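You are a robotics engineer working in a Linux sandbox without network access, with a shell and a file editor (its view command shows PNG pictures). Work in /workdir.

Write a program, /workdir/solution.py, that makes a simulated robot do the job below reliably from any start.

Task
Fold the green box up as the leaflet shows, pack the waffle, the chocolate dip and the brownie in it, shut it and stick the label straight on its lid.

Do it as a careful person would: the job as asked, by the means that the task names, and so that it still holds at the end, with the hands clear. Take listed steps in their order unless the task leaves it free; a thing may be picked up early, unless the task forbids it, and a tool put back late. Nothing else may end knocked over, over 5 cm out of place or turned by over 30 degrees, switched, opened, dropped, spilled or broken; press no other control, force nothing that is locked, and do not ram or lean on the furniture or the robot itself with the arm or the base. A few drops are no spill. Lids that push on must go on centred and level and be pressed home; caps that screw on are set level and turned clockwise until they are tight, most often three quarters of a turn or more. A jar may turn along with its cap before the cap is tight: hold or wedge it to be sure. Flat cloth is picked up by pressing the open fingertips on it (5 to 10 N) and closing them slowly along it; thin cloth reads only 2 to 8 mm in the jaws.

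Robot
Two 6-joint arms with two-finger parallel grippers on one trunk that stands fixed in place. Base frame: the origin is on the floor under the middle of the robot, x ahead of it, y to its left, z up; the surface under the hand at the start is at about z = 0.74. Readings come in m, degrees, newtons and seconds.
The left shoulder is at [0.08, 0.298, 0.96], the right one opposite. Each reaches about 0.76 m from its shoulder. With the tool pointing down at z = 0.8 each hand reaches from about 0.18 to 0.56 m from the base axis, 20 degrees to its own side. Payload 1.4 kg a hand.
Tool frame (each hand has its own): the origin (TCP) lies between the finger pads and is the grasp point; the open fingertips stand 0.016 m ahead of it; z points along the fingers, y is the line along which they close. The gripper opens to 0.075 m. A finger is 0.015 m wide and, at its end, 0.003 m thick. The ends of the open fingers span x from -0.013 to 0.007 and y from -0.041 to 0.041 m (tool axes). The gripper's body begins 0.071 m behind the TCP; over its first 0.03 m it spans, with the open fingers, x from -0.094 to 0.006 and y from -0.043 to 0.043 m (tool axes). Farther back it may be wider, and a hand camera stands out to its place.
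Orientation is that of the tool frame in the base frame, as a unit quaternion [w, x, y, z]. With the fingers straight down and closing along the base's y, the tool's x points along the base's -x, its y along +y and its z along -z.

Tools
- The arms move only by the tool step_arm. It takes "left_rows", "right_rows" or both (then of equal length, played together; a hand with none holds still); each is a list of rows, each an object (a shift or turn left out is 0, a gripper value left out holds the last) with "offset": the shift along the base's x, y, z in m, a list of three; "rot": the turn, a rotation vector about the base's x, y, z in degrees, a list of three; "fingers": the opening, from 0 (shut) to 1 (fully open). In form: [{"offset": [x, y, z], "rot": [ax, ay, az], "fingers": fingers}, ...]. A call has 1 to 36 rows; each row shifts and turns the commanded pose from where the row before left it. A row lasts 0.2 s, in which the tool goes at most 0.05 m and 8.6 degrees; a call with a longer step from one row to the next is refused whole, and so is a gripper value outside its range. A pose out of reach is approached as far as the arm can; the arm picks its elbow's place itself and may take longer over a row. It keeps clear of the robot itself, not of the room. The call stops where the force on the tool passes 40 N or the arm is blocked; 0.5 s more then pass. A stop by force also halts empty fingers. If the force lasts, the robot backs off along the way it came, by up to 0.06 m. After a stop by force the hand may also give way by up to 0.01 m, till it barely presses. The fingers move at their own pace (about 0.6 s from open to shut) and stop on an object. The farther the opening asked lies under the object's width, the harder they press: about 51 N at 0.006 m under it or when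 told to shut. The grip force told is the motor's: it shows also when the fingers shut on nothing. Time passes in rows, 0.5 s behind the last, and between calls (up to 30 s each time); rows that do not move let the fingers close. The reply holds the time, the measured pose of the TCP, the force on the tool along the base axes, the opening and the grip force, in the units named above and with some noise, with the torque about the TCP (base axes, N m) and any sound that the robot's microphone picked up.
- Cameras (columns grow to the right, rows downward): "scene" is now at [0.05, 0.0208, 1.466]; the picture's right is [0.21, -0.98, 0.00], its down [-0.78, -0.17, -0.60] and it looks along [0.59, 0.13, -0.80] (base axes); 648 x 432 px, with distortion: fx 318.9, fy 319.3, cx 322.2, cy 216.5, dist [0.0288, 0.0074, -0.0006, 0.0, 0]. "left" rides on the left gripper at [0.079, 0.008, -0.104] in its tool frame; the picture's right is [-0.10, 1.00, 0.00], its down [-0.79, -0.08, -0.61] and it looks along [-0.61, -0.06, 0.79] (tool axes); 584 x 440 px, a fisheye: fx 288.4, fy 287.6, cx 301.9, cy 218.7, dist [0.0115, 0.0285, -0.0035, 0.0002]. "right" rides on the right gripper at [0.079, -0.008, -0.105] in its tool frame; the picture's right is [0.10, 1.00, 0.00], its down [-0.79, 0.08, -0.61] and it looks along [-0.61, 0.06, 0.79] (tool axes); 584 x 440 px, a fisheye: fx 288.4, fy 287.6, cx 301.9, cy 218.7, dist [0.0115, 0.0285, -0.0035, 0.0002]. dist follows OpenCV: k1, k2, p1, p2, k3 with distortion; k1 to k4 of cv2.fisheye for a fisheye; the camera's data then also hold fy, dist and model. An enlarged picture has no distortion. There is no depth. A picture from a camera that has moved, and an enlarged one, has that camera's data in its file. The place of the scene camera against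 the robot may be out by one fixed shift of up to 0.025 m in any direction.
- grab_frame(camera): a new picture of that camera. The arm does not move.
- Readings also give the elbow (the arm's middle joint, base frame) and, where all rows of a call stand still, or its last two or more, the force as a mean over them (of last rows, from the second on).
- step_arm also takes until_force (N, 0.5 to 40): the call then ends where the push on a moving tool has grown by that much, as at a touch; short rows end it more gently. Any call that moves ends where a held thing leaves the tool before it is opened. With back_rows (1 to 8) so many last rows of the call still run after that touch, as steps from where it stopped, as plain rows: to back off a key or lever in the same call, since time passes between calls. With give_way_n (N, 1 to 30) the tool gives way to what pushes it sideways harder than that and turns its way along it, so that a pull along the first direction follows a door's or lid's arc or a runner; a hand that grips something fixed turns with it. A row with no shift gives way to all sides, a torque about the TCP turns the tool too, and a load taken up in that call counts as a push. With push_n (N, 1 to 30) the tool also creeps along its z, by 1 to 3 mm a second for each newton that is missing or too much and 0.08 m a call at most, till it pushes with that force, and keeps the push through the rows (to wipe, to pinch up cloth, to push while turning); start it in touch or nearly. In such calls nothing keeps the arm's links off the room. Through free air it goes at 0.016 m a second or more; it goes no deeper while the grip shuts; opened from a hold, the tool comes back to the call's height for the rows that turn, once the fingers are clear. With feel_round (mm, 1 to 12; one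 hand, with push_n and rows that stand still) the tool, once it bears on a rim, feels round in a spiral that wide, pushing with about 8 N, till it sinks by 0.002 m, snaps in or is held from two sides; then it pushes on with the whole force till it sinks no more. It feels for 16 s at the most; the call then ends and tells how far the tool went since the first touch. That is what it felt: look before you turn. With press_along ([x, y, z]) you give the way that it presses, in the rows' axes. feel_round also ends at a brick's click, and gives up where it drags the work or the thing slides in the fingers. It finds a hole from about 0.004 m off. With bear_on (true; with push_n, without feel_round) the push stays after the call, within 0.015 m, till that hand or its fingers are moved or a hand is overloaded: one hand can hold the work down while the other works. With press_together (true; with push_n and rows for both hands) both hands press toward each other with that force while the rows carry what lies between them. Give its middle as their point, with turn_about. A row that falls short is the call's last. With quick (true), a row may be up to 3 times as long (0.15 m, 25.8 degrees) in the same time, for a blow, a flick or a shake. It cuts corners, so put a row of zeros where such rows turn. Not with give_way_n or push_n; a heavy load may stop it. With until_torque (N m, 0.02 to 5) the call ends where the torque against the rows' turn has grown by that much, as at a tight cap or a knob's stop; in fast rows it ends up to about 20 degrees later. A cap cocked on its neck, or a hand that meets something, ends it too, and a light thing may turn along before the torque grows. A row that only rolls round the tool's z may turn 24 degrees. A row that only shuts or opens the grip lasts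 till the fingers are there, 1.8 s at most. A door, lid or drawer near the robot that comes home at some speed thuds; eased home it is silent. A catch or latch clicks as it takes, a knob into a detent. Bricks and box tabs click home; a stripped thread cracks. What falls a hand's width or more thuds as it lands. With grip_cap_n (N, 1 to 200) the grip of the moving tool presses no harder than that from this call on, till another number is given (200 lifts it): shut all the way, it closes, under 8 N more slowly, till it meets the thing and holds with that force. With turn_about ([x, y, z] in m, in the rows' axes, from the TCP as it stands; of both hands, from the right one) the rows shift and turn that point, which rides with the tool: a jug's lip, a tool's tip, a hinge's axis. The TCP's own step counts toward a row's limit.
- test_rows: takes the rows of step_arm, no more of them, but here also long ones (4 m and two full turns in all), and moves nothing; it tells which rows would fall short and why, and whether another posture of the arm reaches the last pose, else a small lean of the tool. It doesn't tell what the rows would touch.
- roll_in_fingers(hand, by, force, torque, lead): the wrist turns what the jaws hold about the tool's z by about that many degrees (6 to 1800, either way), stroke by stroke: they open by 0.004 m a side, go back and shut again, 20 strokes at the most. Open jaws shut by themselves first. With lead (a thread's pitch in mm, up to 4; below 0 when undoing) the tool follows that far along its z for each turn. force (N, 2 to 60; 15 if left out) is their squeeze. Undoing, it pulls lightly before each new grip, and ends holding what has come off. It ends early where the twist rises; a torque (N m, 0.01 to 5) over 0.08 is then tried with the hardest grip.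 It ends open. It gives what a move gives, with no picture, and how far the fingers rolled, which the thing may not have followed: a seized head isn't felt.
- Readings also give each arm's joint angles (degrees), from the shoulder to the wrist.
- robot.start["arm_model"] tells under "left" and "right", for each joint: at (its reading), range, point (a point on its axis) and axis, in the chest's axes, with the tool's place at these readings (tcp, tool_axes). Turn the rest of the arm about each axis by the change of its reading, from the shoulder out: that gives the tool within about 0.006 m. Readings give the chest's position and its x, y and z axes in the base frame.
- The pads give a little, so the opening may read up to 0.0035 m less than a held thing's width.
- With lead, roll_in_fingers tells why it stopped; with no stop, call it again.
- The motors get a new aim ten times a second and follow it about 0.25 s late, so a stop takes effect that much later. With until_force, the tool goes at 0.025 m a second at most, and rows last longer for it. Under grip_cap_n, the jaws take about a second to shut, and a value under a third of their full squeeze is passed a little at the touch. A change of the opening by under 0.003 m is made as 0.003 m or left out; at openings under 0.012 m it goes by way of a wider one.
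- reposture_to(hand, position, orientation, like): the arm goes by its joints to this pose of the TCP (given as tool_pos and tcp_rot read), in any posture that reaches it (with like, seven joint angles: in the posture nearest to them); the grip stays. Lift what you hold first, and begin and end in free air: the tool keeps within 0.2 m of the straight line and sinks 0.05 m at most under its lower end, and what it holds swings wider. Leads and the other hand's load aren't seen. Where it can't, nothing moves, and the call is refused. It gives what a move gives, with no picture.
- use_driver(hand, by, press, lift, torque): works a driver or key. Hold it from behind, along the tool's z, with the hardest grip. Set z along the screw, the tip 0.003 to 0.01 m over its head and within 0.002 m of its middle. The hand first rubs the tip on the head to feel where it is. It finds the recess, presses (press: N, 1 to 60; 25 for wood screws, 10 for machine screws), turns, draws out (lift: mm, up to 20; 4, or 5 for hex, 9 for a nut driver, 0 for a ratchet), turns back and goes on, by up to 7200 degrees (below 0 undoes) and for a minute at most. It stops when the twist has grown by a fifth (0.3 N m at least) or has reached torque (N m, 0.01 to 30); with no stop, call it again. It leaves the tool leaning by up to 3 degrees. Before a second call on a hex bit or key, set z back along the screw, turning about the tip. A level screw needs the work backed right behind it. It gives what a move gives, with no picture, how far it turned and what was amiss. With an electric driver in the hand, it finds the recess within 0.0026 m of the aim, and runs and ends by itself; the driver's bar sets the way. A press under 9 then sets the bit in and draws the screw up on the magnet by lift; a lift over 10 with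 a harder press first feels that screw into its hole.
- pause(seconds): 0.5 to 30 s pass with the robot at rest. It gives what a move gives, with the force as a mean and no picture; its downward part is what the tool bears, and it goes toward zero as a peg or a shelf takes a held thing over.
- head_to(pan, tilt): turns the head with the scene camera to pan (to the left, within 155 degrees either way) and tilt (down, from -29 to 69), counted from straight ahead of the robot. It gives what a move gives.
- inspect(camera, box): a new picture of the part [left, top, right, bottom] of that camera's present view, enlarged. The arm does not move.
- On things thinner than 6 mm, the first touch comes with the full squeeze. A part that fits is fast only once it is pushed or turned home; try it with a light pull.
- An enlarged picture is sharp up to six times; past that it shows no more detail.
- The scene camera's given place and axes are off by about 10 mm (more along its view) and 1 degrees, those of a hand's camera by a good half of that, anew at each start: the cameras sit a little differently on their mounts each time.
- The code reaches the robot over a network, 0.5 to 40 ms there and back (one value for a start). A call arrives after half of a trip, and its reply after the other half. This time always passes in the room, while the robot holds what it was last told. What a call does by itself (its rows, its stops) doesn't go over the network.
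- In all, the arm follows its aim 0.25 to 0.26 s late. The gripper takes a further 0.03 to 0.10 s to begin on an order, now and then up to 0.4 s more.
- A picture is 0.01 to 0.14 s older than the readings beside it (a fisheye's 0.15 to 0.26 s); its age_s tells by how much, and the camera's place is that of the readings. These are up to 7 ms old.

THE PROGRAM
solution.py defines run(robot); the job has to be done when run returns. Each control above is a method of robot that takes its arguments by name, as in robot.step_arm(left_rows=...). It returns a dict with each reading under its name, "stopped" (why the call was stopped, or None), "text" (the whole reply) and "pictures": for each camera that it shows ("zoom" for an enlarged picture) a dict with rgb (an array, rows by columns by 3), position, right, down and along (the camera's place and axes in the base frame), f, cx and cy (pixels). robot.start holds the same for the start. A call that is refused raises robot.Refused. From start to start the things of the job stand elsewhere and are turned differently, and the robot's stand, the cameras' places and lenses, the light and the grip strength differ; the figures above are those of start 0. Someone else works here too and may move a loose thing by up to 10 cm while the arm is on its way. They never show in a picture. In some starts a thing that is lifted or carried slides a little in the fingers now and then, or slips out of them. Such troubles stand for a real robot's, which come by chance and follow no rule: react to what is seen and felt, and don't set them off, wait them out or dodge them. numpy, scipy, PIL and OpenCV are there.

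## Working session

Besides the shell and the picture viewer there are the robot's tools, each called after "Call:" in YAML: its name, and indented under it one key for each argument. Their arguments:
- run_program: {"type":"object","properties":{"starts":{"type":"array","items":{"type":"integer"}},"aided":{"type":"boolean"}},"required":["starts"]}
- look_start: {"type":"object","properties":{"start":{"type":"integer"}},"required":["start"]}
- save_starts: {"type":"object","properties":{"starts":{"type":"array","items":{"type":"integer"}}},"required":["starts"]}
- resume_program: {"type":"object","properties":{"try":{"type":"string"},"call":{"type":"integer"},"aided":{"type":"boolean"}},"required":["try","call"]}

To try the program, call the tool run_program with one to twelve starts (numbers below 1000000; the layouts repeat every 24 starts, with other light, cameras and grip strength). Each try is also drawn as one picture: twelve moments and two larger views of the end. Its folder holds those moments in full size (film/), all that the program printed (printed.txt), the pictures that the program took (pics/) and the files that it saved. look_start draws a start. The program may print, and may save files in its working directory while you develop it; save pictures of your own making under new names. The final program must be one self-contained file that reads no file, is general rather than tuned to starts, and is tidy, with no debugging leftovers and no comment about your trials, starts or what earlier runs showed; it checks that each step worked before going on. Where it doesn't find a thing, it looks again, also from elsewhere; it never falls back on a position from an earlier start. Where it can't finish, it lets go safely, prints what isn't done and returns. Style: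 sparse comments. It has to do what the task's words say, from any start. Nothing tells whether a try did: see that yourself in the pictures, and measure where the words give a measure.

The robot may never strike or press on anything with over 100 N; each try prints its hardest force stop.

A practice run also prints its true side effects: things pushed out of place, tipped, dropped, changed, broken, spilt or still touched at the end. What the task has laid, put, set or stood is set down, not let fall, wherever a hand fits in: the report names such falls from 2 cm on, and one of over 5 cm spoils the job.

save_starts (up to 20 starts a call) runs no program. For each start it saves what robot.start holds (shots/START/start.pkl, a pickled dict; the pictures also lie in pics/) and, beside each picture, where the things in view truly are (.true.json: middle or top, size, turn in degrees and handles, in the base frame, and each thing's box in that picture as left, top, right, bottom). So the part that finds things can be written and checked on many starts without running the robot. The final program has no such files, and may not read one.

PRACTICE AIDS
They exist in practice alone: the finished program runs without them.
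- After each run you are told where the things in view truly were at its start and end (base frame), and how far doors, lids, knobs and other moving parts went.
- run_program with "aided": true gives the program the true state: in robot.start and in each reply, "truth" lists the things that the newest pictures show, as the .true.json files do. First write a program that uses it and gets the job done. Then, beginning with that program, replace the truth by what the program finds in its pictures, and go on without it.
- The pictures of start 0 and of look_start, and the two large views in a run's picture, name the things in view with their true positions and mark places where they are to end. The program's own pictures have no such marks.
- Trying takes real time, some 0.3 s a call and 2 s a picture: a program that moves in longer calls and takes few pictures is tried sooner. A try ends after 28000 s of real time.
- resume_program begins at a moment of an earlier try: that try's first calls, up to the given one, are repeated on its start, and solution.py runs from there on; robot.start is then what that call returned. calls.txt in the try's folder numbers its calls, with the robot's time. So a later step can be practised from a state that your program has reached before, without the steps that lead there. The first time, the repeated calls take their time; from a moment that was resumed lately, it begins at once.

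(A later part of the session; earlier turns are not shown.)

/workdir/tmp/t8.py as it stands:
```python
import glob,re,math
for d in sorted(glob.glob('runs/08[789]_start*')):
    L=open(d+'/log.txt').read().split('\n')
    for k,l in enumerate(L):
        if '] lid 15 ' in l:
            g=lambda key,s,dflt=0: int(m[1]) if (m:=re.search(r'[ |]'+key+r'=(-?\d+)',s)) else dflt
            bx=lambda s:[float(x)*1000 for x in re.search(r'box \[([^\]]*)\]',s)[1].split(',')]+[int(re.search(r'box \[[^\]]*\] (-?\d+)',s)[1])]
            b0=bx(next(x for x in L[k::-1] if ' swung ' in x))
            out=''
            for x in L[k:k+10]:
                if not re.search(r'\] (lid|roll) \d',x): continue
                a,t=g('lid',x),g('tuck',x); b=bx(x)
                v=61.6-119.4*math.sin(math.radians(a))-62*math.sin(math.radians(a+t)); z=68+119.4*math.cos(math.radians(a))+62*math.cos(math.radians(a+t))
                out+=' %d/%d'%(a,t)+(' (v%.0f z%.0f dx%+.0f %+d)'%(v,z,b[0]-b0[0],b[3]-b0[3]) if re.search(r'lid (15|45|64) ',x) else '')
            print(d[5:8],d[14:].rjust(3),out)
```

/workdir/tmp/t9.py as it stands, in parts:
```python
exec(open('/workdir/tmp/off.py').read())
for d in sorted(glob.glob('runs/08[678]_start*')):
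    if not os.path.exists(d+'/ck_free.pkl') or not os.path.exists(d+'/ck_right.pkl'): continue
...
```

```bash
cd /workdir && sed -i "s/08\[678\]_start/08[789]_start/" tmp/t8.py && python3 tmp/t8.py; cat src/52_watch.py src/55_slide.py; cat exp/dev.py exp/eye.py
```

```text
087 104  16/135 (v-1 z129 dx+2 +0) 33/134 49/134 (v-25 z84 dx+2 +0) 69/135 (v-25 z54 dx+4 +0) 73/115 70/103 80/98 91/88
087 107  9/35 (v-0 z231 dx-9 -6) 16/47 29/53 (v-58 z181 dx+0 -5) 70/22 (v-113 z107 dx+17 -3) 69/8 75/-17 82/-49 89/-69
087  88  18/128 (v-10 z130 dx+5 +0) 35/128 50/128 (v-32 z83 dx+6 +0) 69/128 (v-32 z51 dx+11 +0) 68/104 73/102 79/99 91/88
087  89  23/116 (v-26 z131 dx+7 +1) 49/105 58/103 (v-60 z73 dx+10 +1) 70/104 (v-57 z47 dx+16 +2) 66/105 75/101 81/97 91/88
087  90  27/121 (v-25 z122 dx+6 +1) 46/117 55/115 (v-47 z75 dx+9 +2) 72/109 (v-51 z43 dx+10 +2) 68/104 78/99 83/96 91/88
087  93  7/31 (v9 z235 dx-6 -16) 9/51 13/75 (v-27 z187 dx-19 -9)
087  94  24/129 (v-15 z122 dx+7 +1) 44/126 57/126 (v-35 z71 dx+4 +1) 71/124 (v-35 z47 dx+8 +1) 73/102 80/98 84/95 91/88
087  95  20/136 (v-4 z124 dx+2 -1) 36/135 50/136 (v-23 z83 dx+2 -1) 69/136 (v-24 z55 dx+4 -1) 69/116 73/102 79/99 91/88
087  96  17/131 (v-6 z130 dx+1 -1) 33/131 49/132 (v-27 z84 dx+2 -1) 68/132 (v-28 z54 dx+3 -1) 71/110 73/102 80/98 91/88
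088 108  16/134 (v-2 z129 dx-3 -2) 32/133 46/134 (v-24 z89 dx-4 -2) 67/134 (v-26 z57 dx-1 -1) 70/115 71/103 80/98 91/88
088 109  19/128 (v-11 z129 dx+3 -1) 38/127 52/128 (v-32 z80 dx+0 -1) 70/127 (v-32 z50 dx+2 +0) 69/105 74/101 81/98 91/88
088 111  12/35 (v-9 z227 dx+3 -4) 26/35 43/34 (v-80 z169 dx+7 -2) 67/26 (v-110 z111 dx+16 -1) 64/23 67/4 75/-29 89/-59
088 115  19/122 (v-16 z133 dx+2 +1) 39/118 52/118 (v-43 z80 dx+4 +1) 71/116 (v-44 z45 dx+11 +2) 66/105 70/103 76/100 91/88
088 116  16/139 (v2 z127 dx-1 -1) 32/139 46/139 (v-19 z89 dx-6 -1) 64/139 (v-21 z63 dx-5 -1) 65/119 70/103 78/100 91/89
088 117  27/113 (v-32 z127 dx+12 -5) 50/104 58/103 (v-60 z73 dx+16 -4) 59/107 (v-56 z69 dx+25 -3) 73/71 80/69 83/69 78/74
088 128  19/128 (v-11 z129 dx+1 +0) 38/124 52/124 (v-37 z80 dx+1 +0) 69/123 (v-37 z50 dx+4 +0) 65/105 70/104 79/99 91/88
088 131  21/126 (v-15 z127 dx-5 -1) 36/127 52/128 (v-32 z80 dx-3 -1) 69/127 (v-33 z51 dx+2 -1) 69/104 73/102 78/99 91/88
088 143  22/124 (v-18 z127 dx+4 +1) 42/121 55/121 (v-41 z75 dx+3 +1) 72/120 (v-39 z44 dx+8 +1) 69/104 77/100 82/96 91/88
089 110  19/135 (v-4 z125 dx+0 +0) 34/136 48/136 (v-23 z86 dx+0 +0) 67/137 (v-23 z58 dx+3 +0) 70/113 70/103 79/99 91/88
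089 111  18/130 (v-8 z129 dx+6 +2) 35/130 50/130 (v-30 z83 dx+7 +2) 68/130 (v-30 z54 dx+11 +2) 68/104 69/104 77/100 91/89
089 117  16/136 (v-0 z128 dx-4 -2) 30/136 47/138 (v-20 z88 dx-1 -2) 67/139 (v-21 z59 dx+3 -2) 65/126 69/104 76/101 91/88
089 123  20/136 (v-4 z124 dx+1 +0) 35/137 48/138 (v-21 z86 dx-4 +0) 65/138 (v-22 z61 dx-4 +0) 65/123 69/104 76/100 91/88
089 126  16/138 (v2 z127 dx-4 +0) 31/138 45/139 (v-19 z91 dx-1 +0) 64/139 (v-21 z63 dx+2 +0) 61/124 67/104 76/101 91/88
089 144  19/132 (v-7 z127 dx+1 +0) 38/131 52/131 (v-29 z80 dx+0 +0) 67/132 (v-28 z56 dx+2 +0) 72/106 74/101 82/97 91/88
089 145  19/130 (v-9 z128 dx+2 +0) 35/131 50/132 (v-28 z83 dx+3 +0) 67/132 (v-28 z56 dx+6 +1) 71/109 72/102 78/99 91/88
089 146  17/134 (v-3 z128 dx-2 -1) 32/135 47/135 (v-24 z87 dx-2 -1) 68/135 (v-25 z56 dx+1 +0) 68/116 71/103 78/100 91/89
089 148  14/144 (v9 z126 dx-6 -1) 27/145 42/145 (v-11 z95 dx-14 +0) 64/146 (v-15 z67 dx-12 +0) 58/135 66/118 78/100 90/89
089 149  15/139 (v4 z128 dx-9 -2) 29/140 43/141 (v-16 z93 dx-13 -1) 62/141 (v-20 z67 dx-10 +0) 59/130 63/110 69/104 79/108
089 151  17/138 (v0 z126 dx+0 +2) 33/138 47/138 (v-20 z88 dx-2 +2) 66/138 (v-22 z60 dx+0 +2) 65/126 69/104 78/99 90/89
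089 160  15/141 (v5 z127 dx-3 -1) 29/141 44/142 (v-15 z92 dx-6 -1) 65/142 (v-18 z63 dx-4 +0) 61/132 68/110 75/101 83/101
# ---------------------------------------------------------------- keeping track of things

MOVES_WITH = {"front": ["front", "fearL", "fearR"], "outerL": ["outerL topL"], "outerR": ["outerR topR"], "lid": ["lid tuck"]}


class Watcher(Cell):
    def hidden(self, view):
        """Where the arms, and where food in the box, may cover the box in a scene picture."""
        centres, radii = [], []
        for arm in self.arms:
            T, P = arm.T, arm.chain.frames(arm.q)[1]
            centres += [apply(T, np.r_[HULL[:, :3], np.linspace(mm(0, 0, -135), mm(75, 0, -112), 5)]),
                        np.linspace(P[4], P[3], 3), np.linspace(P[3], P[2], 9), np.linspace(P[2], P[1], 9)]
            radii += [HULL[:, 3] + 0.012, [0.022] * 5, [0.075] * 3, [0.06] * 18]
        food = np.zeros(view.light.shape, np.uint8)
        if "front" in self.locked:
            cv2.fillConvexPoly(food, cv2.convexHull(view.project(apply(self.B, mm(*product((-92, 92), (-45, 52), (10, 66))))).astype(np.int32)), 1)
        return balls_mask(view, np.concatenate(centres), np.concatenate(radii)), food

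    def sight(self, groups):
        """Fits the box to an enlarged picture of it; False if too little of it shows where it should."""
        room = apply(self.B, mm(*product((-200, 200), (-160,), (0,)), *product((-190, 190), (130,), (156,))))
        view = self.zoom(np.r_[box_points(self.B, self.angles), room], 8)
        B, angles, there, missing = Sighting(view, *self.hidden(view)).fit(self.B, self.angles, groups, self.locked | self.flat)
        self.trace_sight(view, groups, B, angles, there, missing)
        if there > 40 + 1.5 * missing:
            self.B, self.angles = B, angles
            return True
        return False

    def look(self, *creases):
        """Finds the box's place and shape anew, after these creases have been worked on."""
        groups = [group for name in creases for group in MOVES_WITH.get(name, [name])]
        self.flat -= {*" ".join(groups).split()}
        self.unseen = ()
        if self.sight(groups):
            return
        for _ in range(2):
            view, before = self.scene(), self.B
            self.B = Sighting(view, *self.hidden(view)).locate(self.B, self.angles, 45, range(-60, 61, 5))
            if self.sight(groups):
                return
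            self.B = before
            self.park([arm for arm in self.arms if not arm.load.any()])
        self.unseen = creases
        raise Trouble("the box can't be made out")

    def get_bearings(self):
        self.calibrate()
        B = self.B
        self.look()
        if gap(B, self.B)[0] < 0.006:
            self.correct_scene(B @ inv(self.B))
            self.B = B
        self.table_front = table_edge(self.wide, 0, np.arange(0.45, 0.15, -0.003), np.arange(-0.4, 0.5, 0.01))
        self.table_left = table_edge(self.wide, 1, np.arange(0.45, 0.8, 0.003), np.arange(0.4, 0.75, 0.01))
        note("table", self.table_front, self.table_left)

    def on_table(self, P):
        return (P[..., 0] > self.table_front) & (P[..., 0] < 0.9) & (P[..., 1] < self.table_left) & (P[..., 1] > -0.58)

    def views(self):
        """Scene pictures: the usual one first, then, if more are asked for, with the head turned."""
        yield self.scene()
        try:
            for pan in (25, -25):
                self.robot.head_to(pan=pan, tilt=HEAD_TILT - 5)
                yield self.scene()
        finally:
            self.robot.head_to(pan=self.pan, tilt=HEAD_TILT)

    def survey(self):
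        """Finds the box, the label on its feeder, and the food outside the box; hidden food keeps its last place."""
        def outside(P):
            return self.on_table(P) & ((distance(self.B, mm(206, 123), P) > 0.01) | ("front" not in self.locked))

        self.look()
        food, label = {}, None
        for view in self.views():
            food = {**find_food(view, outside), **food}
            label = find_label(view, self.on_table) if label is None else label
            if label is not None and {*food, *self.packed} == {*FOOD}:
                break
        self.food = {name: F for name, F in self.food.items() if name not in self.packed} | food
        self.packed -= {*food}
        self.trace_survey(view, label)
        if label is None:
            raise Trouble("the label is not to be seen on its feeder")
        self.label, self.feeder = label, label @ inv(LABEL_ON_FEEDER)

    def own_fingers(self, arm, view):
        mask = np.zeros(view.light.shape, np.uint8)
        for s in (-1, 1):
            pixels = view.project(apply(arm.T, (FINGER + [0, arm.width / 2, 0]) * [1, s, 1]))
            cv2.fillConvexPoly(mask, cv2.convexHull(pixels.astype(np.int32)), 1)
        return cv2.dilate(mask, square(13))

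    def as_reached(self, name, F):
        """Where the left arm finds food that the scene camera sees at F; far out, the two may differ by centimetres."""
        seen, found = self.misses.get(name, (F, F))
        return found @ inv(seen) @ F if gap(F, seen)[0] < 0.008 else F

    def look_closely(self, name):
        """Where the left hand's camera sees this food; None unless that is about where it was expected."""
        view, seen = self.hand_view(self.left), self.food[name]
        expected = self.as_reached(name, seen)
        step, F = MARKS[name].fit(view, food_layer(view, name), expected, self.own_fingers(self.left, view))
        self.trace_close(view, name, step, F)
        F = raised(F, TABLE - F[2, 3])
        if step < 0.35 or gap(F, seen)[0] > 0.04:
            del self.food[name]
            return None
        self.misses[name] = seen, F
        return F if gap(F, expected)[0] < 0.016 else None

    def look_at_label(self, arm):
        view = self.hand_view(arm)
        step, F = MARKS["label"].fit(view, paper_layer(view, self.label[:3, 3]), self.label, self.own_fingers(arm, view))
        self.trace_close(view, "label", step, F)
        if step < 0.33 or gap(F, self.label)[0] > 0.025:
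            return False
        self.label = F
        return True

    def look_at_top(self):
        return self.zoom(apply(self.B, mm(*product((-130, 130), (-80, 80), (0, 70)))))

    def filled(self):
        """The area of the open box's floor that shows covered."""
        view = self.look_at_top()
        pixels = view.project(apply(self.B, patch(mm(176, 76), 0.002) + mm(0, 12, 17)))
        area = 0.176 * 0.076 * np.mean(view.sample(view.greenness, pixels) < 0.08)
        self.trace_top(view, area * 1e4)
        return area

    def label_on_lid(self):
        view, mark = self.look_at_top(), MARKS["label"]
        layer = between(view.greenness, 0.2, 0.08)
        match, F = find_shape(view, layer, self.B[2, 3] + LID_TOP, mark.patches, yaw_of(self.B) + np.arange(-90, 90, 5),
                              lambda P: distance(self.B, mm(150, 80), P) < 0)
        if match > 0.45:
            self.label = mark.fit(view, layer, raised(F, CARD + LID_TOP))[1]
        self.trace_top(view, match)
        return match > 0.45
# ---------------------------------------------------------------- sliding the blank

HUB = mm(0, 45, 0)
# Near the panels' corners the table holds the blank least against a fingertip that presses on it.
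SPOTS = mm(*[(s * u, v, 0) for s in (-1, 1) for u, v in (
    (88, -117), (90, -61), (90, 61), (82, 130), (76, 249), (175, 46), (175, -46), (128, 92), (128, -92), (120, 195))])


class Slider(Watcher):
    def to_feeder(self, P):
        return np.minimum(distance(self.feeder, FEEDER, P), distance(self.feeder @ LABEL_ON_FEEDER, LABEL, P))

    def pressing(self, arm, point):
        ahead = np.interp(point[0], [0.31, 0.42], [-0.25, 0.1])
        return arm.eased(tool(point, (ahead, 0.3 * arm.side, -1), (-1, 0, 0)), np.array([0, -1.0, 0]))

    def drag_paths(self, route):
        """The hands' paths for two spots of the blank, well apart, that they can follow along this route."""
        tracks = np.array([apply(B, SPOTS) for B in [self.B] + through(self.B, route, 0.01, 3)])
        P = box_points(np.eye(4), self.angles)
        crowded = (np.linalg.norm((P[P[:, 2] > 0.008, None] - SPOTS)[..., :2], axis=-1) < 0.06).any(0)
        costs = []
        for arm in self.arms:
            reach = np.linalg.norm(tracks[..., :2] - arm.chain.points[0, :2], axis=-1)
            costs.append((np.maximum(reach - 0.43, 0) + 5 * np.maximum(max(0.31, self.table_front + 0.025) - tracks[..., 0], 0)
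                          + 5 * np.maximum(0.1 - self.to_feeder(tracks), 0)).max(0) + self.tried + crowded)
        apart = tracks[:, :, None] - tracks[:, None]
        cost = (costs[0][:, None] + costs[1] + 3 * np.maximum(0.15 - apart[..., 1].min(0), 0)
                - 0.3 * np.minimum(np.linalg.norm(apart[0], axis=-1), 0.3))
        chosen = list(np.unravel_index(cost.argmin(), cost.shape))
        self.tried[chosen] += 0.008
        return {arm: [self.pressing(arm, point) for point in tracks[:, k]] for arm, k in zip(self.arms, chosen)}

    def drag(self, paths):
        """Presses two fingertips on the card and takes them along these paths."""
        first = {arm: path[0] for arm, path in paths.items()}
        self.play({arm: self.transit(arm, lifted(arm.goal, 0.1), raised(T, 0.1)) + [raised(T, 0.06), raised(T, 0.025)]
                   for arm, T in first.items()}, 0.0, grip_cap_n=200)
        self.go(first, step=0.006)
        down = np.array([0, 0, -12.0])
        self.bear({arm: down for arm in self.arms}, 3)
        start = {arm: -arm.lag * [1, 1, 0] for arm in self.arms}
        lead = dict(start)
        count = len(paths[self.left])
        for k in [*range(1, count, 6), *[count - 1] * 3]:
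            self.play({arm: [shifted(T, lead[arm]) for T in path[k:k + 6]] + [shifted(path[k:k + 6][-1], lead[arm])] for arm, path in paths.items()},
                      loads={arm: down + 3.5 * unit(apply(path[k], TIP) - apply(path[k - 1], TIP)) for arm, path in paths.items()})
            late = {arm: (arm.lag - lead[arm] + start[arm]) * [1, 1, 0] for arm in self.arms}
            self.trace("dragged %s" % np.round([1000 * np.linalg.norm(v) for v in late.values()]))
            lead = {arm: np.clip(lead[arm] + 0.8 * late[arm], -0.03, 0.03) for arm in self.arms}
            worst = max(np.linalg.norm(v) for v in late.values())
            if worst > 0.042 or k + 6 >= count and worst < 0.003:
                break
        self.play({arm: [arm.T] * 3 + [raised(arm.T, dz) for dz in (0.01, 0.03)] for arm in self.arms},
                  loads={arm: np.zeros(3) for arm in self.arms})
import pickle, base64, os, traceback, time, zlib
np.set_printoptions(linewidth=200, suppress=True, precision=1)
LOG = open('log.txt', 'w')
def note(*a):
    print('[%d]' % Dev.n, *[np.round(x, 2) if isinstance(x, (float, np.floating, np.ndarray)) else x for x in a], file=LOG, flush=True)
def moved(r):
    new={t['name'].replace('green box ', ''): t for t in r.get('truth',[])}
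    return ' '.join('%s=%.0f'%(SHORT[k],t['now']) for k,t in new.items() if k in SHORT and k in Dev.truth and abs(t['now']-Dev.truth[k]['now'])>0.7)
class Dev:
    n = 0
    moves = []
    job = None
    truth = {}
    known = {}
    def __init__(self, robot): self.r = robot; self.start = robot.start; self.Refused = robot.Refused
    def __getattr__(self, name):
        def call(**k):
            Dev.n += 1
            r = getattr(self.r, name)(**k)
            if r.get('stopped'): note('STOPPED', r['stopped'])
            extra = [l for l in r['text'].splitlines() if not l.startswith(('t:', 'left_', 'right_', 'chest', 'head pan', 'left joints', 'right joints', 'stops so far', 'stopped in'))]
            if name == 'step_arm' and extra: note('TEXT', *[re.sub(r' hand out of reach.*?\(row (\d+): (the arm would )?', r' r\1 ', e).replace(' degrees)', '').replace('short by ', '') for e in extra])
            if name == 'step_arm' and Dev.job is not None:
                for a in Dev.job.arms:
                    if a.hand + '_rows' in k: Dev.moves.append((a.hand, a.told.copy(), read_pose(r, a.hand), read_joints(r, a.hand), r[a.hand + '_wrist_force'], r[a.hand + '_ft_torque'], a.aim.copy(), a.way.copy(), Dev.n, a.goal.copy(), a.strain.copy(), r[a.hand + '_grip_width'], moved(r) + ' oF%.0f' % np.linalg.norm(r[Dev.job.other(a).hand + '_wrist_force'])))
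            if 'truth' in r: Dev.truth = {t['name'].replace('green box ', ''): t for t in r['truth']}; Dev.known.update({k: dict(t, call=Dev.n) for k, t in Dev.truth.items()})
            return r
        return call
def ckpt(job, name):
    r = job.robot; job.robot = None; job.reply = None
    w = job.wide; keep = {k: w.__dict__.pop(k) for k in ('rgb', 'light', 'green', 'greenness', 'warmth', 'yellowness') if k in w.__dict__}
    d = dict(job.__dict__); d['arms'] = [dict(a.__dict__, chain=a.chain.__dict__) for a in job.arms]; d.pop('left'); d.pop('right'); d['wide'] = dict(w.__dict__)
    pickle.dump((Dev.n, d), open('ck_%s.pkl' % name, 'wb')); job.robot = r; w.__dict__.update(keep)
    note('CKPT', name, 'call', Dev.n)
def restore(cls, robot, blob):
    Dev.n, d = pickle.loads(blob)
    job = cls.__new__(cls); job.__dict__.update(d); job.robot = robot; job.clicks = 0
    def mk(c, dd):
        o = c.__new__(c); o.__dict__.update(dd); return o
    job.arms = [mk(Arm, dict(dict(load=np.zeros(3), strain=np.zeros(6), contact=TIP, cargo=np.zeros((0, 3))), **dict(a, chain=mk(Chain, a['chain'])))) for a in d['arms']]; job.left, job.right = job.arms; job.wide = mk(View, d['wide'])
    return job
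SHORT = {'front wall': 'F', 'back wall': 'B', 'lid': 'lid', 'tuck flap': 'tuck'}
for s_ in ('left', 'right'):
    for a_, b_ in (('front ear', 'fe'), ('back ear', 'be'), ('outer wall', 'o'), ('wall top', 't'), ('inner wall', 'i'), ('lid wing', 'w')): SHORT[s_ + ' ' + a_] = b_ + s_[0].upper()
SHOW = []
def truth_line():
    t = Dev.truth
    if 'green box' not in t: return ''
    b = t['green box']
    return 'box %s %.0f tilt %s | ' % (b['centre'], b['yaw'], b['tilt']) + ' '.join('%s=%.0f' % (SHORT[k], t[k]['now']) for k in SHORT if k in t and abs(t[k]['now'])>0.5 and (SHORT[k] in SHOW or not SHOW))
def arm_line(job, arms=None):
    return ' '.join('%s tip %s err %s F %s g%.1f w%.0f' % (a.hand[0], np.round(apply(inv(job.B) @ a.T, TIP) * 1000, 1), np.round(job.B[:3, :3].T @ (apply(a.T, TIP) - apply(a.goal, TIP)) * 1000, 1), np.round(job.B[:3, :3].T @ a.force), a.squeeze, a.width * 1000) for a in (job.arms if arms is None else arms))
SNAPS = []
def snap(job, name, pts=None, cam=None, arms=None):
    if cam: v = job.hand_view(cam)
    else: v = job.zoom(apply(job.B, (np.array([[-200, -130, 0], [200, -130, 0], [-200, 150, 150], [200, 150, 150]]) if pts is None else np.array(pts)) / 1000))
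    im = cv2.resize(v.rgb[:, :, ::-1], (648, 436)); im = (255 * (im / 255.) ** 0.7).astype(np.uint8)
    cv2.putText(im, name, (5, 20), 0, 0.7, (0, 255, 255), 2); SNAPS.append(im)
    note(name, truth_line(), arm_line(job, arms))
    return v
def sheet():
    for k in range(0, len(SNAPS), 9):
        ims = SNAPS[k:k + 9]; ims = ims + [np.zeros_like(ims[0])] * (-len(ims) % 3)
        g = np.vstack([np.hstack(ims[i:i + 3]) for i in range(0, len(ims), 3)])
        cv2.imwrite('sheet%d.jpg' % (k // 9), cv2.resize(g, None, fx=0.8, fy=0.8, interpolation=cv2.INTER_AREA))
def run(robot):
    robot = Dev(robot); cls = globals().get('Aided', Job)
    try:
        job = restore(cls, robot, zlib.decompress(base64.b64decode(CK))) if 'CK' in globals() else cls(robot)
        Dev.job = job
        experiment(job)
    except Exception:
        note(traceback.format_exc())
    try: ckpt(job, 'end')
    except Exception: pass
    sheet(); pickle.dump(Dev.moves, open('moves.pkl', 'wb'))
def closeup(job, arm, name, point, half=22):
    v = View(job.robot.start['pictures'][arm.hand]) if False else None
    if not hasattr(job, 'fish'):
        w = job.hand_view(arm); job.fish = dict(f=w.f, c=w.c, model=w.model, dist=w.dist)
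    w = View.__new__(View); w.__dict__.update(job.fish)
    p = w.project(np.array([point]), arm.mount)[0]
    r = job.robot.inspect(camera=arm.hand, box=[int(p[0] - half * 1.5), int(p[1] - half), int(p[0] + half * 1.5), int(p[1] + half)])
    im = cv2.resize(np.asarray(r['pictures']['zoom']['rgb'])[:, :, ::-1], (648, 436)); im = (255 * (im / 255.) ** 0.6).astype(np.uint8)
    cv2.putText(im, name, (5, 20), 0, 0.7, (0, 255, 255), 2); SNAPS.append(im)
NAMES = {'front wall': 'front', 'back wall': 'back', 'lid': 'lid', 'tuck flap': 'tuck'}
for s_, c_ in (('left', 'L'), ('right', 'R')):
    for a_, b_ in (('front ear', 'fear'), ('back ear', 'bear'), ('outer wall', 'outer'), ('wall top', 'top'), ('inner wall', 'inner'), ('lid wing', 'wing')): NAMES[s_ + ' ' + a_] = b_ + c_
def true_B():
    t = Dev.truth; b = t['green box']
    P, Q = [(0, 0)], [b['centre'][:2]]
    for k, p in (('front wall', (0, -61.6)), ('back wall', (0, 61.6)), ('left outer wall', (-103.3, 0)), ('right outer wall', (103.3, 0))):
        if k in t: P.append(p); Q.append(t[k]['pivot'][:2])
    P, Q = np.array(P) / 1000, np.array(Q)
    f = least_squares(lambda x: np.r_[((P @ rz(x[2])[:2, :2].T + x[:2] - Q) * 1000).ravel(), wrap(x[2] - b['yaw'])], [*b['centre'][:2], b['yaw']]).x
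    return pose([f[0], f[1], TABLE + CARD], rz(f[2]))
def tlook(j, tag='', arms=None, pic=None):
    """dev: pose and angles from the truth"""
    if pic is None: j.scene()
    else: snap(j, tag, pic, arms=arms or [])
    if not hasattr(j, 'toff'): j.toff = j.B @ inv(true_B()); note('toff', j.toff[:3, 3] * 1000)
    if 'green box' in Dev.truth: j.B = j.toff @ true_B()
    for k, n in NAMES.items():
        if k in Dev.truth: j.angles[n] = Dev.truth[k]['now']
    if pic is None: note(tag, truth_line(), arm_line(j, arms) if arms else '')
STEPS='get_bearings survey choose_place arrange fold_left fold_right lock_sides turn_for_packing pack_food fold_wings shut_lid stick_label'.split()
TALL=[[-200,-160,0],[200,-160,0],[-190,130,260],[190,130,260]]
def things_line():
    return ' '.join('%s%s,%.0f,t%s'%(k[0],np.round(np.array(t['centre'])*1000).astype(int).tolist(),t['yaw'],t['tilt']) for k,t in Dev.truth.items() if k in ('waffle','brownie','chocolate dip','label'))
def record(j,view,tag,**more):
    Dev.k=getattr(Dev,'k',0)+1
    d=dict(tag=tag,rgb=cv2.imencode('.png',view.rgb)[1],view={k:getattr(view,k) for k in ('T','f','c','model','dist','size')},B=j.B,angles=dict(j.angles),truth=Dev.truth,known=dict(Dev.known),call=Dev.n,toff=getattr(j,'toff',np.eye(4)),arms=[(a.T,a.width,a.chain.frames(a.q)[1]) for a in j.arms],before=(j.B,dict(j.angles)),locked=set(j.locked),**more)
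    pickle.dump(d,open('v%03d_%03d.pkl'%(Dev.n,Dev.k),'wb'))
def mmxy(F): return np.round(F[:2,3]*1000).astype(int).tolist()
class Aided(Job):
    def trace(j,tag='',arm=None):
        note(tag,things_line() if tag.split(' ')[0] in 'gripped set touch pulled over laid off pinned'.split() or tag=='pushed' else truth_line(),arm_line(j,[arm]) if arm else '')
    def trace_route(j,arm,n,spare,rooms):
        if n or spare<0: note('route',arm.hand,'via',n,'spare %.0f'%(spare*1000),'least %.0f'%(rooms.min()*1000))
    def mark(j,name): ckpt(j,name)
    def trace_sight(j,view,groups,B,A,there,missing):
        err=''
        if 'green box' in Dev.truth:
            if not hasattr(j,'toff'): j.toff=j.B@inv(true_B()); note('toff',j.toff[:3,3]*1000,'%.1f'%wrap(yaw_of(j.B)-yaw_of(true_B())))
            Bt=j.toff@true_B(); e=np.r_[(B[:2,3]-Bt[:2,3])*1000,wrap(yaw_of(B)-yaw_of(Bt))]
            if np.abs(e).max()>2.2: err='ERR%s'%np.round(e).astype(int).tolist()
        T={n:Dev.truth[k]['now'] for k,n in NAMES.items() if k in Dev.truth}; S={n:SHORT[k] for k,n in NAMES.items()}
        shown=['%s=%.0f'%(S[n],A[n])+('/%.0f'%T[n] if n in T and (abs(T[n]-A[n])>3 or n in ' '.join(groups)) else '')+'!'*int(n in T and abs(T[n]-A[n])>9) for n in CREASES if n not in j.locked and (abs(A[n])>2 or abs(T.get(n,0))>9)]
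        note('look',','.join(groups),mmxy(B),'%.0f'%yaw_of(B),err,*shown,'ROCKED'*bool(A.get('rocked')),'%.0f/%.0f'%(there,missing),'' if there>40+1.5*missing else 'BAD')
        record(j,view,'look',groups=groups,after=(B,A))
    def off(j,k,F):
        if k not in Dev.truth or not hasattr(j,'toff'): return ''
        t=Dev.truth[k]; G=j.toff@pose(t['centre'],rz(t['yaw']))
        return 'e%.0f/%.0f'%(1000*np.linalg.norm(G[:2,3]-F[:2,3]),wrap(2*(yaw_of(G)-yaw_of(F)))/2*(k[0]!='c'))
    def trace_survey(j,view,label):
        note('survey',*['%s%s,%.0f %s'%(k[0],mmxy(F),yaw_of(F),j.off(k,F)) for k,F in {**j.food,**({} if label is None else {'label':label})}.items()],'packed',*[n[0] for n in j.packed])
        record(j,view,'survey')
    def trace_close(j,view,name,step,F):
        G=j.label if name=='label' else j.as_reached(name,j.food[name])
        note('close',name,'%.2f'%step,np.round((F[:3,3]-G[:3,3])*1000),'%.1f'%wrap(yaw_of(F)-yaw_of(G))); record(j,view,'close '+name,guess=G)
    def trace_top(j,view,x):
        note('top %.2f'%x,things_line()); record(j,view,'top')
def experiment(j):
    j.attempt=0
    try:
        for name in STEPS[STEPS.index(globals().get('FROM','get_bearings')):STEPS.index(globals().get('TO','stick_label'))+1]:
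            note('==',name,'cpu %.0f'%time.process_time()); j.persist(getattr(j,name)); ckpt(j,name)
        note('DONE')
    except Trouble as e: note('GAVE UP',e)
    if j.B is not None: snap(j,'end',TALL,arms=[]); note('things',things_line())
```

```bash
cd /workdir && for s in 149 160 148 144 111; do echo "== $s"; awk '/== shut_lid/{f=1} f' runs/089_start$s/log.txt | grep -v "^\[[0-9]*\] route" | head -24 | sed -e 's/ F=[0-9]* B=[0-9]*//' -e 's/ [a-z]*[LR]=[0-9]*//g' | cut -c1-210; done
```

```text
== 149
[578] == shut_lid cpu 65
[582] pinched box [0.448, 0.016, 0.741] -91 tilt 0 | F=90 lid=3 tuck=1 l tip [-50.6  57.6 220.8] err [-0.6  1.2 -3.5] F [-1.  2.  1.] g33.7 w2
[584] swung box [0.448, 0.016, 0.741] -91 tilt 0 | F=90 tuck=86 l tip [-53.5  20.3 189.7] err [-3.5  0.  -1.6] F [-3. -0.  6.] g33.0 w2
[590] aim right [ 0.2 -0.9 -2.7] 0.13
[597] handed box [0.449, 0.015, 0.741] -92 tilt 0 | B=90 lid=3 tuck=87 r tip [ 20.4  48.9 191.8] err [ 0.4 -5.8 -3.2] F [-1.  1.  4.] g0.0 w62
[600] clasped [-0.6  1.8 -5.2] box [0.449, 0.015, 0.742] -92 tilt 0 | B=90 lid=3 tuck=103 r tip [ 20.1  50.  179.4] err [ 0.1 -3.  -1. ] F [ 2. -3.  4.] g0.2 w62
[601] clasped [-0.6  1.8 -5.2] box [0.449, 0.015, 0.741] -92 tilt 0 | B=90 lid=3 tuck=115 r tip [ 20.1  48.2 169.1] err [ 0.1  0.9 -0.6] F [ 3. -6.  3.] g0.1 w51
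[602] clasped [-0.6  1.8 -5.2] box [0.449, 0.015, 0.741] -92 tilt 0 | B=90 lid=4 tuck=120 r tip [ 19.7  44.8 164.5] err [-0.3  2.4 -0.3] F [ 2. -5.  2.] g0.4 w42
[603] clasped [-0.6  1.8 -5.2] box [0.449, 0.015, 0.741] -92 tilt 0 | B=90 lid=3 tuck=126 r tip [ 20.2  43.6 161.4] err [ 0.2  1.1 -0.4] F [-0. -1.  5.] g0.7 w34
[604] CKPT clasped call 604
[605] look lid tuck [443, 15] -92  lid=4/3 tuck=124/127/87/87  1050/200 
[606] lid 15 box [0.439, 0.008, 0.741] -93 tilt 0 | lid=15 tuck=139 r tip [ 27.9  11.5 138.3] err [  7.9 -11.2 -15.4] F [-1.  3.  5.] g1.7 w34
[607] lid 30 box [0.435, 0.008, 0.741] -92 tilt 0 | lid=29 tuck=140 r tip [ 29.3 -10.6 125.6] err [  9.3 -12.5 -15.1] F [-1.  2.  3.] g0.6 w34
[608] lid 45 box [0.435, 0.008, 0.741] -92 tilt 0 | lid=43 tuck=141 r tip [ 30.2 -25.1 108.7] err [ 10.2 -10.2 -14. ] F [1. 0. 3.] g1.8 w34
[609] lid 64 box [0.438, 0.011, 0.742] -91 tilt 0 | lid=62 tuck=141 r tip [ 27.6 -33.7  84.3] err [  7.6  -5.3 -10.6] F [-0.  1.  2.] g2.2 w34
[610] roll 69 box [0.433, 0.017, 0.741] -90 tilt 0 | lid=59 tuck=130 r tip [ 21.  -42.5  90.4] err [ 1.  -0.6  1. ] F [ 0.  1. -1.] g3.1 w39
[611] roll 72 box [0.433, 0.017, 0.741] -90 tilt 0 | lid=63 tuck=110 r tip [ 20.8 -50.1  89.2] err [0.8 0.4 1. ] F [-0.  1.  1.] g2.2 w46
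[612] roll 77 box [0.433, 0.017, 0.741] -90 tilt 0 | lid=69 tuck=104 r tip [ 20.5 -51.1  87.2] err [ 0.5  6.7 -1.3] F [ 1. -1.  3.] g0.7 w49
[613] roll 88 box [0.429, 0.015, 0.746] -91 tilt 4 | lid=79 tuck=108 r tip [ 21.6 -49.5  82.4] err [1.6 6.2 9.3] F [ 4. -6. 12.] g14.3 w43
[617] look lid tuck [428, 20] -92  lid=46 tuck=89/88  840/160 
[626] clasped [-1.8  3.3 -2. ] box [0.445, 0.017, 0.741] -89 tilt 0 | F=90 lid=48 tuck=93 r tip [ 21.4 -23.6 139.5] err [ 1.4 -0.7 -3.3] F [ 1. -0. -1.] g0.1 w62
[629] clasped [ 0.9  0.2 -0.6] box [0.456, 0.017, 0.741] -91 tilt 0 | F=90 lid=49 tuck=93 r tip [ 21.3 -20.7 127.7] err [ 1.3 -1.2 -3.3] F [-3.  2. -0.] g0.1 w51
[630] clasped [ 0.9  0.2 -0.6] box [0.457, 0.017, 0.741] -91 tilt 0 | F=90 lid=49 tuck=93 r tip [ 21.8 -21.  124. ] err [ 1.8 -1.4 -0.2] F [ 1. -3.  2.] g0.2 w42
[631] clasped [ 0.9  0.2 -0.6] box [0.459, 0.018, 0.741] -91 tilt 0 | F=90 lid=51 tuck=92 r tip [ 21.1 -18.5 122.4] err [ 1.1 -1.1  0.3] F [ 3. -3.  1.] g0.1 w34
== 160
[735] == shut_lid cpu 75
[738] aim left [ 3.1 -0.5  0.3] 0.28
[743] pinched box [0.441, 0.019, 0.742] -88 tilt 0 | F=90 lid=2 l tip [-50.   59.4 222.6] err [ 0.   1.1 -1.8] F [-0.  0.  0.] g31.9 w2
[745] swung box [0.441, 0.019, 0.741] -88 tilt 0 | F=90 lid=-1 tuck=86 l tip [-53.2  19.9 191.7] err [-3.2 -2.  -0.1] F [-3.  1.  5.] g33.0 w2
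[757] handed box [0.442, 0.019, 0.741] -88 tilt 0 | B=90 lid=3 tuck=88 r tip [ 20.4  47.9 191.8] err [ 0.4 -6.2 -3.2] F [-1. -1.  4.] g0.0 w62
[760] clasped [ 0.1  1.4 -3.8] box [0.442, 0.019, 0.742] -88 tilt 0 | B=90 lid=2 tuck=103 r tip [ 19.7  50.  179.3] err [-0.3 -2.5 -1.1] F [ 1. -4.  3.] g0.5 w62
[761] clasped [ 0.1  1.4 -3.8] box [0.442, 0.019, 0.741] -88 tilt 0 | B=90 lid=2 tuck=114 r tip [ 19.7  47.7 169. ] err [-0.3  0.9 -0.6] F [ 2. -6.  1.] g0.7 w52
[762] clasped [ 0.1  1.4 -3.8] box [0.442, 0.019, 0.741] -88 tilt 0 | B=90 lid=2 tuck=119 r tip [ 19.2  44.7 164.5] err [-0.8  2.7 -0.2] F [ 2. -7.  1.] g0.2 w42
[763] clasped [ 0.1  1.4 -3.8] box [0.442, 0.019, 0.741] -88 tilt 0 | B=90 lid=4 tuck=126 r tip [ 19.8  43.6 160.4] err [-0.2  1.5 -1.3] F [-1.  0.  4.] g0.2 w34
[764] CKPT clasped call 764
[765] look lid tuck [448, 20] -88  lid=3/4 tuck=125/127/89  1040/157 
[766] lid 15 box [0.438, 0.013, 0.741] -89 tilt 0 | lid=15 tuck=141 r tip [ 27.3  17.3 138.6] err [  7.3  -5.4 -15.3] F [-2.  3.  4.] g2.1 w34
[767] lid 30 box [0.435, 0.012, 0.741] -89 tilt 0 | lid=29 tuck=141 r tip [ 28.9  -4.8 126.4] err [  8.9  -6.6 -14.4] F [-1.  2.  3.] g1.9 w34
[768] lid 45 box [0.435, 0.013, 0.742] -89 tilt 0 | lid=44 tuck=142 r tip [ 29.1 -20.2 111.6] err [  9.1  -5.3 -11.3] F [ 2. -1.  5.] g2.1 w34
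[769] lid 64 box [0.437, 0.015, 0.741] -88 tilt 0 | lid=65 tuck=142 r tip [ 27.9 -29.9  84.2] err [  7.9  -1.2 -10.8] F [0. 1. 3.] g2.3 w34
[770] roll 69 box [0.431, 0.021, 0.741] -87 tilt 0 | lid=61 tuck=132 r tip [ 21.4 -38.8  91. ] err [1.4 3.1 1.6] F [-0.  1.  1.] g2.6 w39
[771] roll 72 box [0.431, 0.021, 0.741] -87 tilt 0 | lid=68 tuck=110 r tip [ 20.8 -47.4  85.4] err [ 0.8  3.1 -2.8] F [-1. -0.  1.] g2.4 w46
[772] roll 77 box [0.429, 0.02, 0.742] -88 tilt 0 | lid=75 tuck=101 r tip [ 21.3 -50.   82.4] err [ 1.3  7.8 -6.1] F [ 1. -2.  2.] g1.0 w49
[773] roll 88 box [0.433, 0.022, 0.741] -89 tilt 0 | lid=83 tuck=101 r tip [ 18.  -47.5  75.3] err [-2.   8.2  2.2] F [ 1. -5.  7.] g12.5 w43
[777] look lid tuck [439, 24] -89  lid=49 tuck=83/89  822/78 
[786] clasped [ 0.8 -1.3  1. ] box [0.451, 0.021, 0.741] -85 tilt 0 | F=90 lid=50 tuck=92 r tip [ 23.8 -24.6 138.3] err [ 3.8  1.  -1.3] F [ 0.  0. -2.] g0.0 w62
[787] clasped [ 0.8 -1.3  1. ] box [0.454, 0.024, 0.741] -85 tilt 0 | F=90 lid=51 tuck=93 r tip [ 18.2 -22.6 129.1] err [-1.8 -0.9  1.2] F [ 2. -4.  1.] g0.2 w51
[788] clasped [ 0.8 -1.3  1. ] box [0.457, 0.025, 0.741] -85 tilt 0 | F=90 lid=52 tuck=94 r tip [ 17.1 -22.8 122.5] err [-2.9 -1.2  1.4] F [ 1. -2.  1.] g0.1 w42
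[789] clasped [ 0.8 -1.3  1. ] box [0.458, 0.025, 0.741] -85 tilt 0 | F=90 lid=55 tuck=94 r tip [ 17.1 -22.  119.4] err [-2.9 -2.7  0.3] F [ 1. -3.  1.] g0.8 w34
== 148
[704] == shut_lid cpu 76
[711] pinched box [0.433, 0.023, 0.741] -91 tilt 0 | F=90 lid=1 tuck=1 l tip [-50.   57.9 224. ] err [-0.  -1.1 -0.4] F [-1. -4. -0.] g31.9 w2
[713] swung box [0.433, 0.023, 0.741] -91 tilt 0 | F=90 lid=3 tuck=83 l tip [-50.7  16.5 190.1] err [-0.7 -5.9 -1.9] F [-3. -0.  5.] g31.6 w2
[723] handed box [0.434, 0.022, 0.741] -91 tilt 0 | B=90 lid=6 tuck=92 r tip [ 21.9  44.2 190.4] err [ 1.9 -8.3 -4.5] F [-0. -0.  5.] g0.0 w62
[726] clasped [-0.4  1.9 -4.1] box [0.434, 0.022, 0.741] -91 tilt 0 | B=90 lid=5 tuck=112 r tip [ 21.7  48.  178.5] err [ 1.7 -3.1 -1.8] F [ 1. -5.  3.] g0.1 w62
[727] clasped [-0.4  1.9 -4.1] box [0.434, 0.022, 0.741] -91 tilt 0 | B=90 lid=5 tuck=122 r tip [ 21.4  47.  170.7] err [1.4 1.5 1.3] F [ 3. -5.  3.] g0.3 w51
[728] clasped [-0.4  1.9 -4.1] box [0.434, 0.022, 0.741] -91 tilt 0 | B=90 lid=1 tuck=127 r tip [ 21.3  40.9 160.5] err [ 1.3  0.2 -3.9] F [ 2. -5.  2.] g1.3 w42
[729] clasped [-0.4  1.9 -4.1] box [0.434, 0.022, 0.741] -91 tilt 0 | B=90 lid=4 tuck=133 r tip [ 21.8  40.6 159.3] err [ 1.8 -0.3 -2.2] F [ 1. -1.  5.] g1.7 w33
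[730] CKPT clasped call 730
[731] look lid tuck [442, 19] -91  lid=4/4 tuck=128/134/84/91!  1072/227 
[732] lid 15 box [0.427, 0.017, 0.741] -92 tilt 0 | B=91 lid=14 tuck=144 r tip [ 28.9  15.5 140.2] err [  8.9  -6.9 -14.5] F [-1.  3.  4.] g2.1 w33
[733] lid 30 box [0.421, 0.016, 0.741] -92 tilt 0 | lid=27 tuck=145 r tip [ 29.3  -5.5 129.2] err [  9.3  -6.9 -12.4] F [-2.  4.  3.] g1.4 w33
[734] lid 45 box [0.419, 0.017, 0.741] -91 tilt 0 | lid=42 tuck=145 r tip [ 29.  -22.3 113.9] err [ 9.  -6.7 -9.6] F [ 2. -1.  5.] g2.6 w33
[735] lid 64 box [0.421, 0.018, 0.741] -91 tilt 0 | lid=64 tuck=146 r tip [ 27.6 -32.5  86. ] err [ 7.6 -3.  -9.4] F [0. 1. 3.] g2.0 w33
[736] roll 69 box [0.416, 0.024, 0.741] -89 tilt 0 | lid=58 tuck=135 r tip [ 21.5 -38.9  93.8] err [1.5 3.  4.4] F [-0.  1. -0.] g3.1 w40
[737] roll 72 box [0.416, 0.024, 0.741] -90 tilt 0 | lid=66 tuck=118 r tip [ 21.3 -49.2  88.4] err [1.3 1.2 0.2] F [-1.  1.  1.] g3.0 w45
[738] roll 77 box [0.415, 0.024, 0.741] -90 tilt 0 | lid=78 tuck=100 r tip [ 20.9 -55.8  82.1] err [ 0.9  1.9 -6.4] F [ 1. -1.  3.] g0.8 w49
[739] roll 88 box [0.417, 0.024, 0.741] -90 tilt 0 | lid=90 tuck=89 r tip [ 20.4 -57.   69.5] err [ 0.4 -1.3 -3.6] F [ 1. -2.  5.] g0.0 w40
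[743] look lid tuck [425, 21] -91  lid=93 tuck=112  508/63 
[749] pressed box [0.417, 0.024, 0.741] -90 tilt 0 | lid=91 tuck=88 r tip [ 33.8 -38.   63.9] err [ 3.8 -1.3 -4.1] F [ 0. -1. 14.] g40.4 w0
[753] look lid tuck [424, 21] -91  lid=92 tuck=126  478/61 
[753] CKPT shut_lid call 753
[753] == stick_label cpu 108
[755] top 0.06 w[448, 29, 752],90,t0 c[396, -22, 753],72,t4 b[397, 56, 751],90,t0 l[491, -455, 815],-99,t0
== 144
[615] == shut_lid cpu 63
[620] pinched box [0.447, 0.018, 0.741] -89 tilt 0 | F=90 lid=4 tuck=1 l tip [-49.4  53.3 220. ] err [ 0.6  0.8 -4.1] F [-1. -3. -0.] g31.4 w2
[622] swung box [0.448, 0.018, 0.741] -89 tilt 0 | F=90 lid=3 tuck=81 l tip [-51.6  15.4 191.3] err [-1.6 -1.9  1.1] F [-1. -0.  6.] g31.6 w2
[633] handed box [0.448, 0.018, 0.741] -89 tilt 0 | B=90 lid=7 tuck=92 r tip [ 19.   43.1 189.7] err [-1.  -6.  -4.9] F [-0. -2.  4.] g0.1 w62
[636] clasped [-0.2  1.8 -4.8] box [0.448, 0.018, 0.741] -89 tilt 0 | B=90 lid=6 tuck=107 r tip [ 19.1  45.9 179.3] err [-0.9 -2.1 -0.7] F [ 1. -4.  3.] g0.0 w62
[637] clasped [-0.2  1.8 -4.8] box [0.448, 0.018, 0.741] -89 tilt 0 | B=90 lid=6 tuck=119 r tip [ 19.1  45.  170.5] err [-0.9  2.3  1.5] F [ 2. -5.  3.] g0.1 w51
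[642] clasped [ 0.4  1.2 -1.9] box [0.449, 0.018, 0.741] -89 tilt 0 | B=90 lid=3 tuck=123 r tip [ 20.5  38.1 161.6] err [ 0.5 -0.1 -2.3] F [-0. -1. -1.] g1.4 w43
[643] clasped [ 0.4  1.2 -1.9] box [0.449, 0.018, 0.741] -89 tilt 0 | B=90 lid=4 tuck=132 r tip [ 20.2  40.7 157.9] err [ 0.2  2.3 -3. ] F [-1.  3.  5.] g1.9 w34
[644] CKPT clasped call 644
[645] look lid tuck [444, 19] -89  lid=5/4 tuck=129/133/92  1002/208 
[646] lid 15 box [0.449, 0.018, 0.741] -89 tilt 0 | lid=19 tuck=132 r tip [ 20.9  14.3 147.1] err [ 0.9 -8.1 -8. ] F [-1.  4.  5.] g1.7 w34
[647] lid 30 box [0.449, 0.018, 0.741] -89 tilt 0 | lid=38 tuck=131 r tip [ 22.6 -10.2 128.5] err [  2.6 -11.3 -13.5] F [-2.  2.  3.] g2.3 w34
[648] lid 45 box [0.448, 0.015, 0.741] -89 tilt 0 | lid=52 tuck=131 r tip [ 25.2 -25.9 109.8] err [  5.2 -10.  -14. ] F [ 1. -1.  4.] g1.1 w34
[649] lid 64 box [0.45, 0.016, 0.741] -89 tilt 0 | lid=67 tuck=132 r tip [ 24.5 -34.2  87.6] err [ 4.5 -4.4 -8. ] F [1. 0. 3.] g2.7 w34
[650] roll 69 box [0.45, 0.018, 0.741] -89 tilt 0 | F=89 lid=72 tuck=106 r tip [ 21.8 -45.9  84.6] err [ 1.8 -4.  -4.8] F [ 0. -1. -0.] g1.1 w39
[651] roll 72 box [0.448, 0.016, 0.741] -89 tilt 0 | F=89 lid=74 tuck=101 r tip [ 21.7 -52.8  82.7] err [ 1.7 -2.3 -5.5] F [-1.  1.  0.] g0.9 w47
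[652] roll 77 box [0.448, 0.016, 0.741] -89 tilt 0 | lid=82 tuck=97 r tip [ 22.1 -58.2  79.6] err [ 2.1 -0.4 -9. ] F [ 1. -1.  2.] g0.5 w50
[653] roll 88 box [0.444, 0.014, 0.741] -88 tilt 0 | lid=91 tuck=88 r tip [ 25.2 -62.3  67.3] err [ 5.2 -6.6 -5.8] F [ 2. -4.  8.] g0.0 w40
[657] look lid tuck [438, 15] -89  lid=92 tuck=129  409/114 
[663] pressed box [0.444, 0.014, 0.741] -88 tilt 0 | lid=91 tuck=88 r tip [ 33.1 -38.2  63.1] err [ 3.1 -1.5 -4.8] F [-1.  2. 14.] g39.3 w0
[667] look lid tuck [438, 15] -89  lid=92 tuck=126  397/124 
[667] CKPT shut_lid call 667
[667] == stick_label cpu 114
[669] top 0.08 w[475, 21, 752],-88,t0 c[424, -33, 753],-60,t4 b[424, 48, 751],92,t0 l[402, -283, 815],-84,t0
== 111
[677] == shut_lid cpu 71
[680] aim left [-0.6  0.6  0.9] 0.3
[685] pinched box [0.456, 0.008, 0.741] -90 tilt 0 | F=90 lid=2 tuck=2 l tip [-49.   58.4 224.4] err [1.  2.8 0.2] F [-0.  3.  0.] g36.5 w2
[687] swung box [0.456, 0.008, 0.741] -90 tilt 0 | F=90 lid=-1 tuck=86 l tip [-52.2  20.8 187.9] err [-2.2  1.1 -3.2] F [-2.  0.  4.] g36.3 w2
[693] aim right [ 1.1 -0.9 -4.1] 0.74
[699] handed box [0.457, 0.007, 0.741] -90 tilt 0 | B=90 lid=4 tuck=87 r tip [ 23.   48.  191.6] err [ 3.  -6.7 -3.4] F [-1. -1.  5.] g0.1 w62
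[703] clasped [-1.1  2.3 -4. ] box [0.457, 0.007, 0.742] -90 tilt 0 | B=90 lid=2 tuck=105 r tip [ 22.6  51.6 177.9] err [ 2.6 -1.4 -2.5] F [ 3. -5.  2.] g0.3 w62
[705] clasped [-1.   1.7 -3.9] box [0.463, 0.009, 0.741] -88 tilt 0 | B=90 lid=4 tuck=111 r tip [ 19.6  51.9 170.5] err [-0.4  4.6  0.8] F [ 2. -2.  3.] g0.1 w51
[706] clasped [-1.   1.7 -3.9] box [0.463, 0.009, 0.741] -88 tilt 0 | B=90 lid=5 tuck=113 r tip [ 20.   44.5 165.5] err [0.  2.1 0.6] F [ 2. -6.  1.] g0.2 w42
[707] clasped [-1.   1.7 -3.9] box [0.463, 0.009, 0.741] -88 tilt 0 | B=90 lid=6 tuck=116 r tip [ 20.4  44.9 164.8] err [0.4 2.3 3. ] F [ 2. -1.  4.] g3.8 w35
[708] CKPT clasped call 708
[709] look lid tuck [455, 13] -88  lid=7/6 tuck=124/117/86/86  983/248 
[710] lid 15 box [0.462, 0.009, 0.741] -88 tilt 0 | lid=18 tuck=130 r tip [ 24.7  14.6 146.4] err [ 4.7 -8.1 -7.3] F [-2.  3.  5.] g1.5 w35
[711] lid 30 box [0.462, 0.009, 0.741] -88 tilt 0 | lid=35 tuck=130 r tip [ 25.8 -10.  130.1] err [  5.8 -11.8 -10.6] F [-1.  4.  4.] g3.2 w33
[712] lid 45 box [0.463, 0.009, 0.741] -88 tilt 0 | lid=50 tuck=130 r tip [ 26.8 -25.2 111.6] err [  6.8 -10.3 -11.3] F [-0.  0.  3.] g2.4 w33
[713] lid 64 box [0.467, 0.01, 0.741] -88 tilt 0 | lid=68 tuck=130 r tip [ 26.6 -34.   84.9] err [  6.6  -5.4 -10. ] F [-1.  1.  2.] g2.0 w33
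[714] roll 69 box [0.467, 0.014, 0.741] -88 tilt 0 | lid=68 tuck=104 r tip [ 22.2 -44.8  86.9] err [ 2.2 -2.9 -2.5] F [-1. -0. -0.] g1.3 w40
[715] roll 72 box [0.466, 0.014, 0.742] -88 tilt 0 | F=90 lid=69 tuck=104 r tip [ 21.4 -50.   89.3] err [1.4 0.5 1.1] F [-1.  1.  2.] g1.1 w46
[716] roll 77 box [0.463, 0.012, 0.741] -88 tilt 0 | lid=77 tuck=100 r tip [ 22.4 -57.9  83.6] err [ 2.4 -0.2 -4.9] F [ 0. -2.  2.] g0.6 w50
[717] roll 88 box [0.458, 0.009, 0.741] -89 tilt 0 | lid=91 tuck=89 r tip [ 24.7 -62.   64.2] err [ 4.7 -6.3 -8.9] F [-1. -3.  3.] g0.5 w40
[721] look lid tuck [449, 13] -89  lid=93 tuck=114  421/128 
[728] pressed box [0.458, 0.009, 0.741] -89 tilt 0 | lid=91 tuck=88 r tip [ 37.  -38.5  60.4] err [ 7.  -1.8 -7.6] F [-2.  2. 14.] g46.4 w0
[732] look lid tuck [449, 13] -89  lid=93 tuck=114  415/138 
[732] CKPT shut_lid call 732
```

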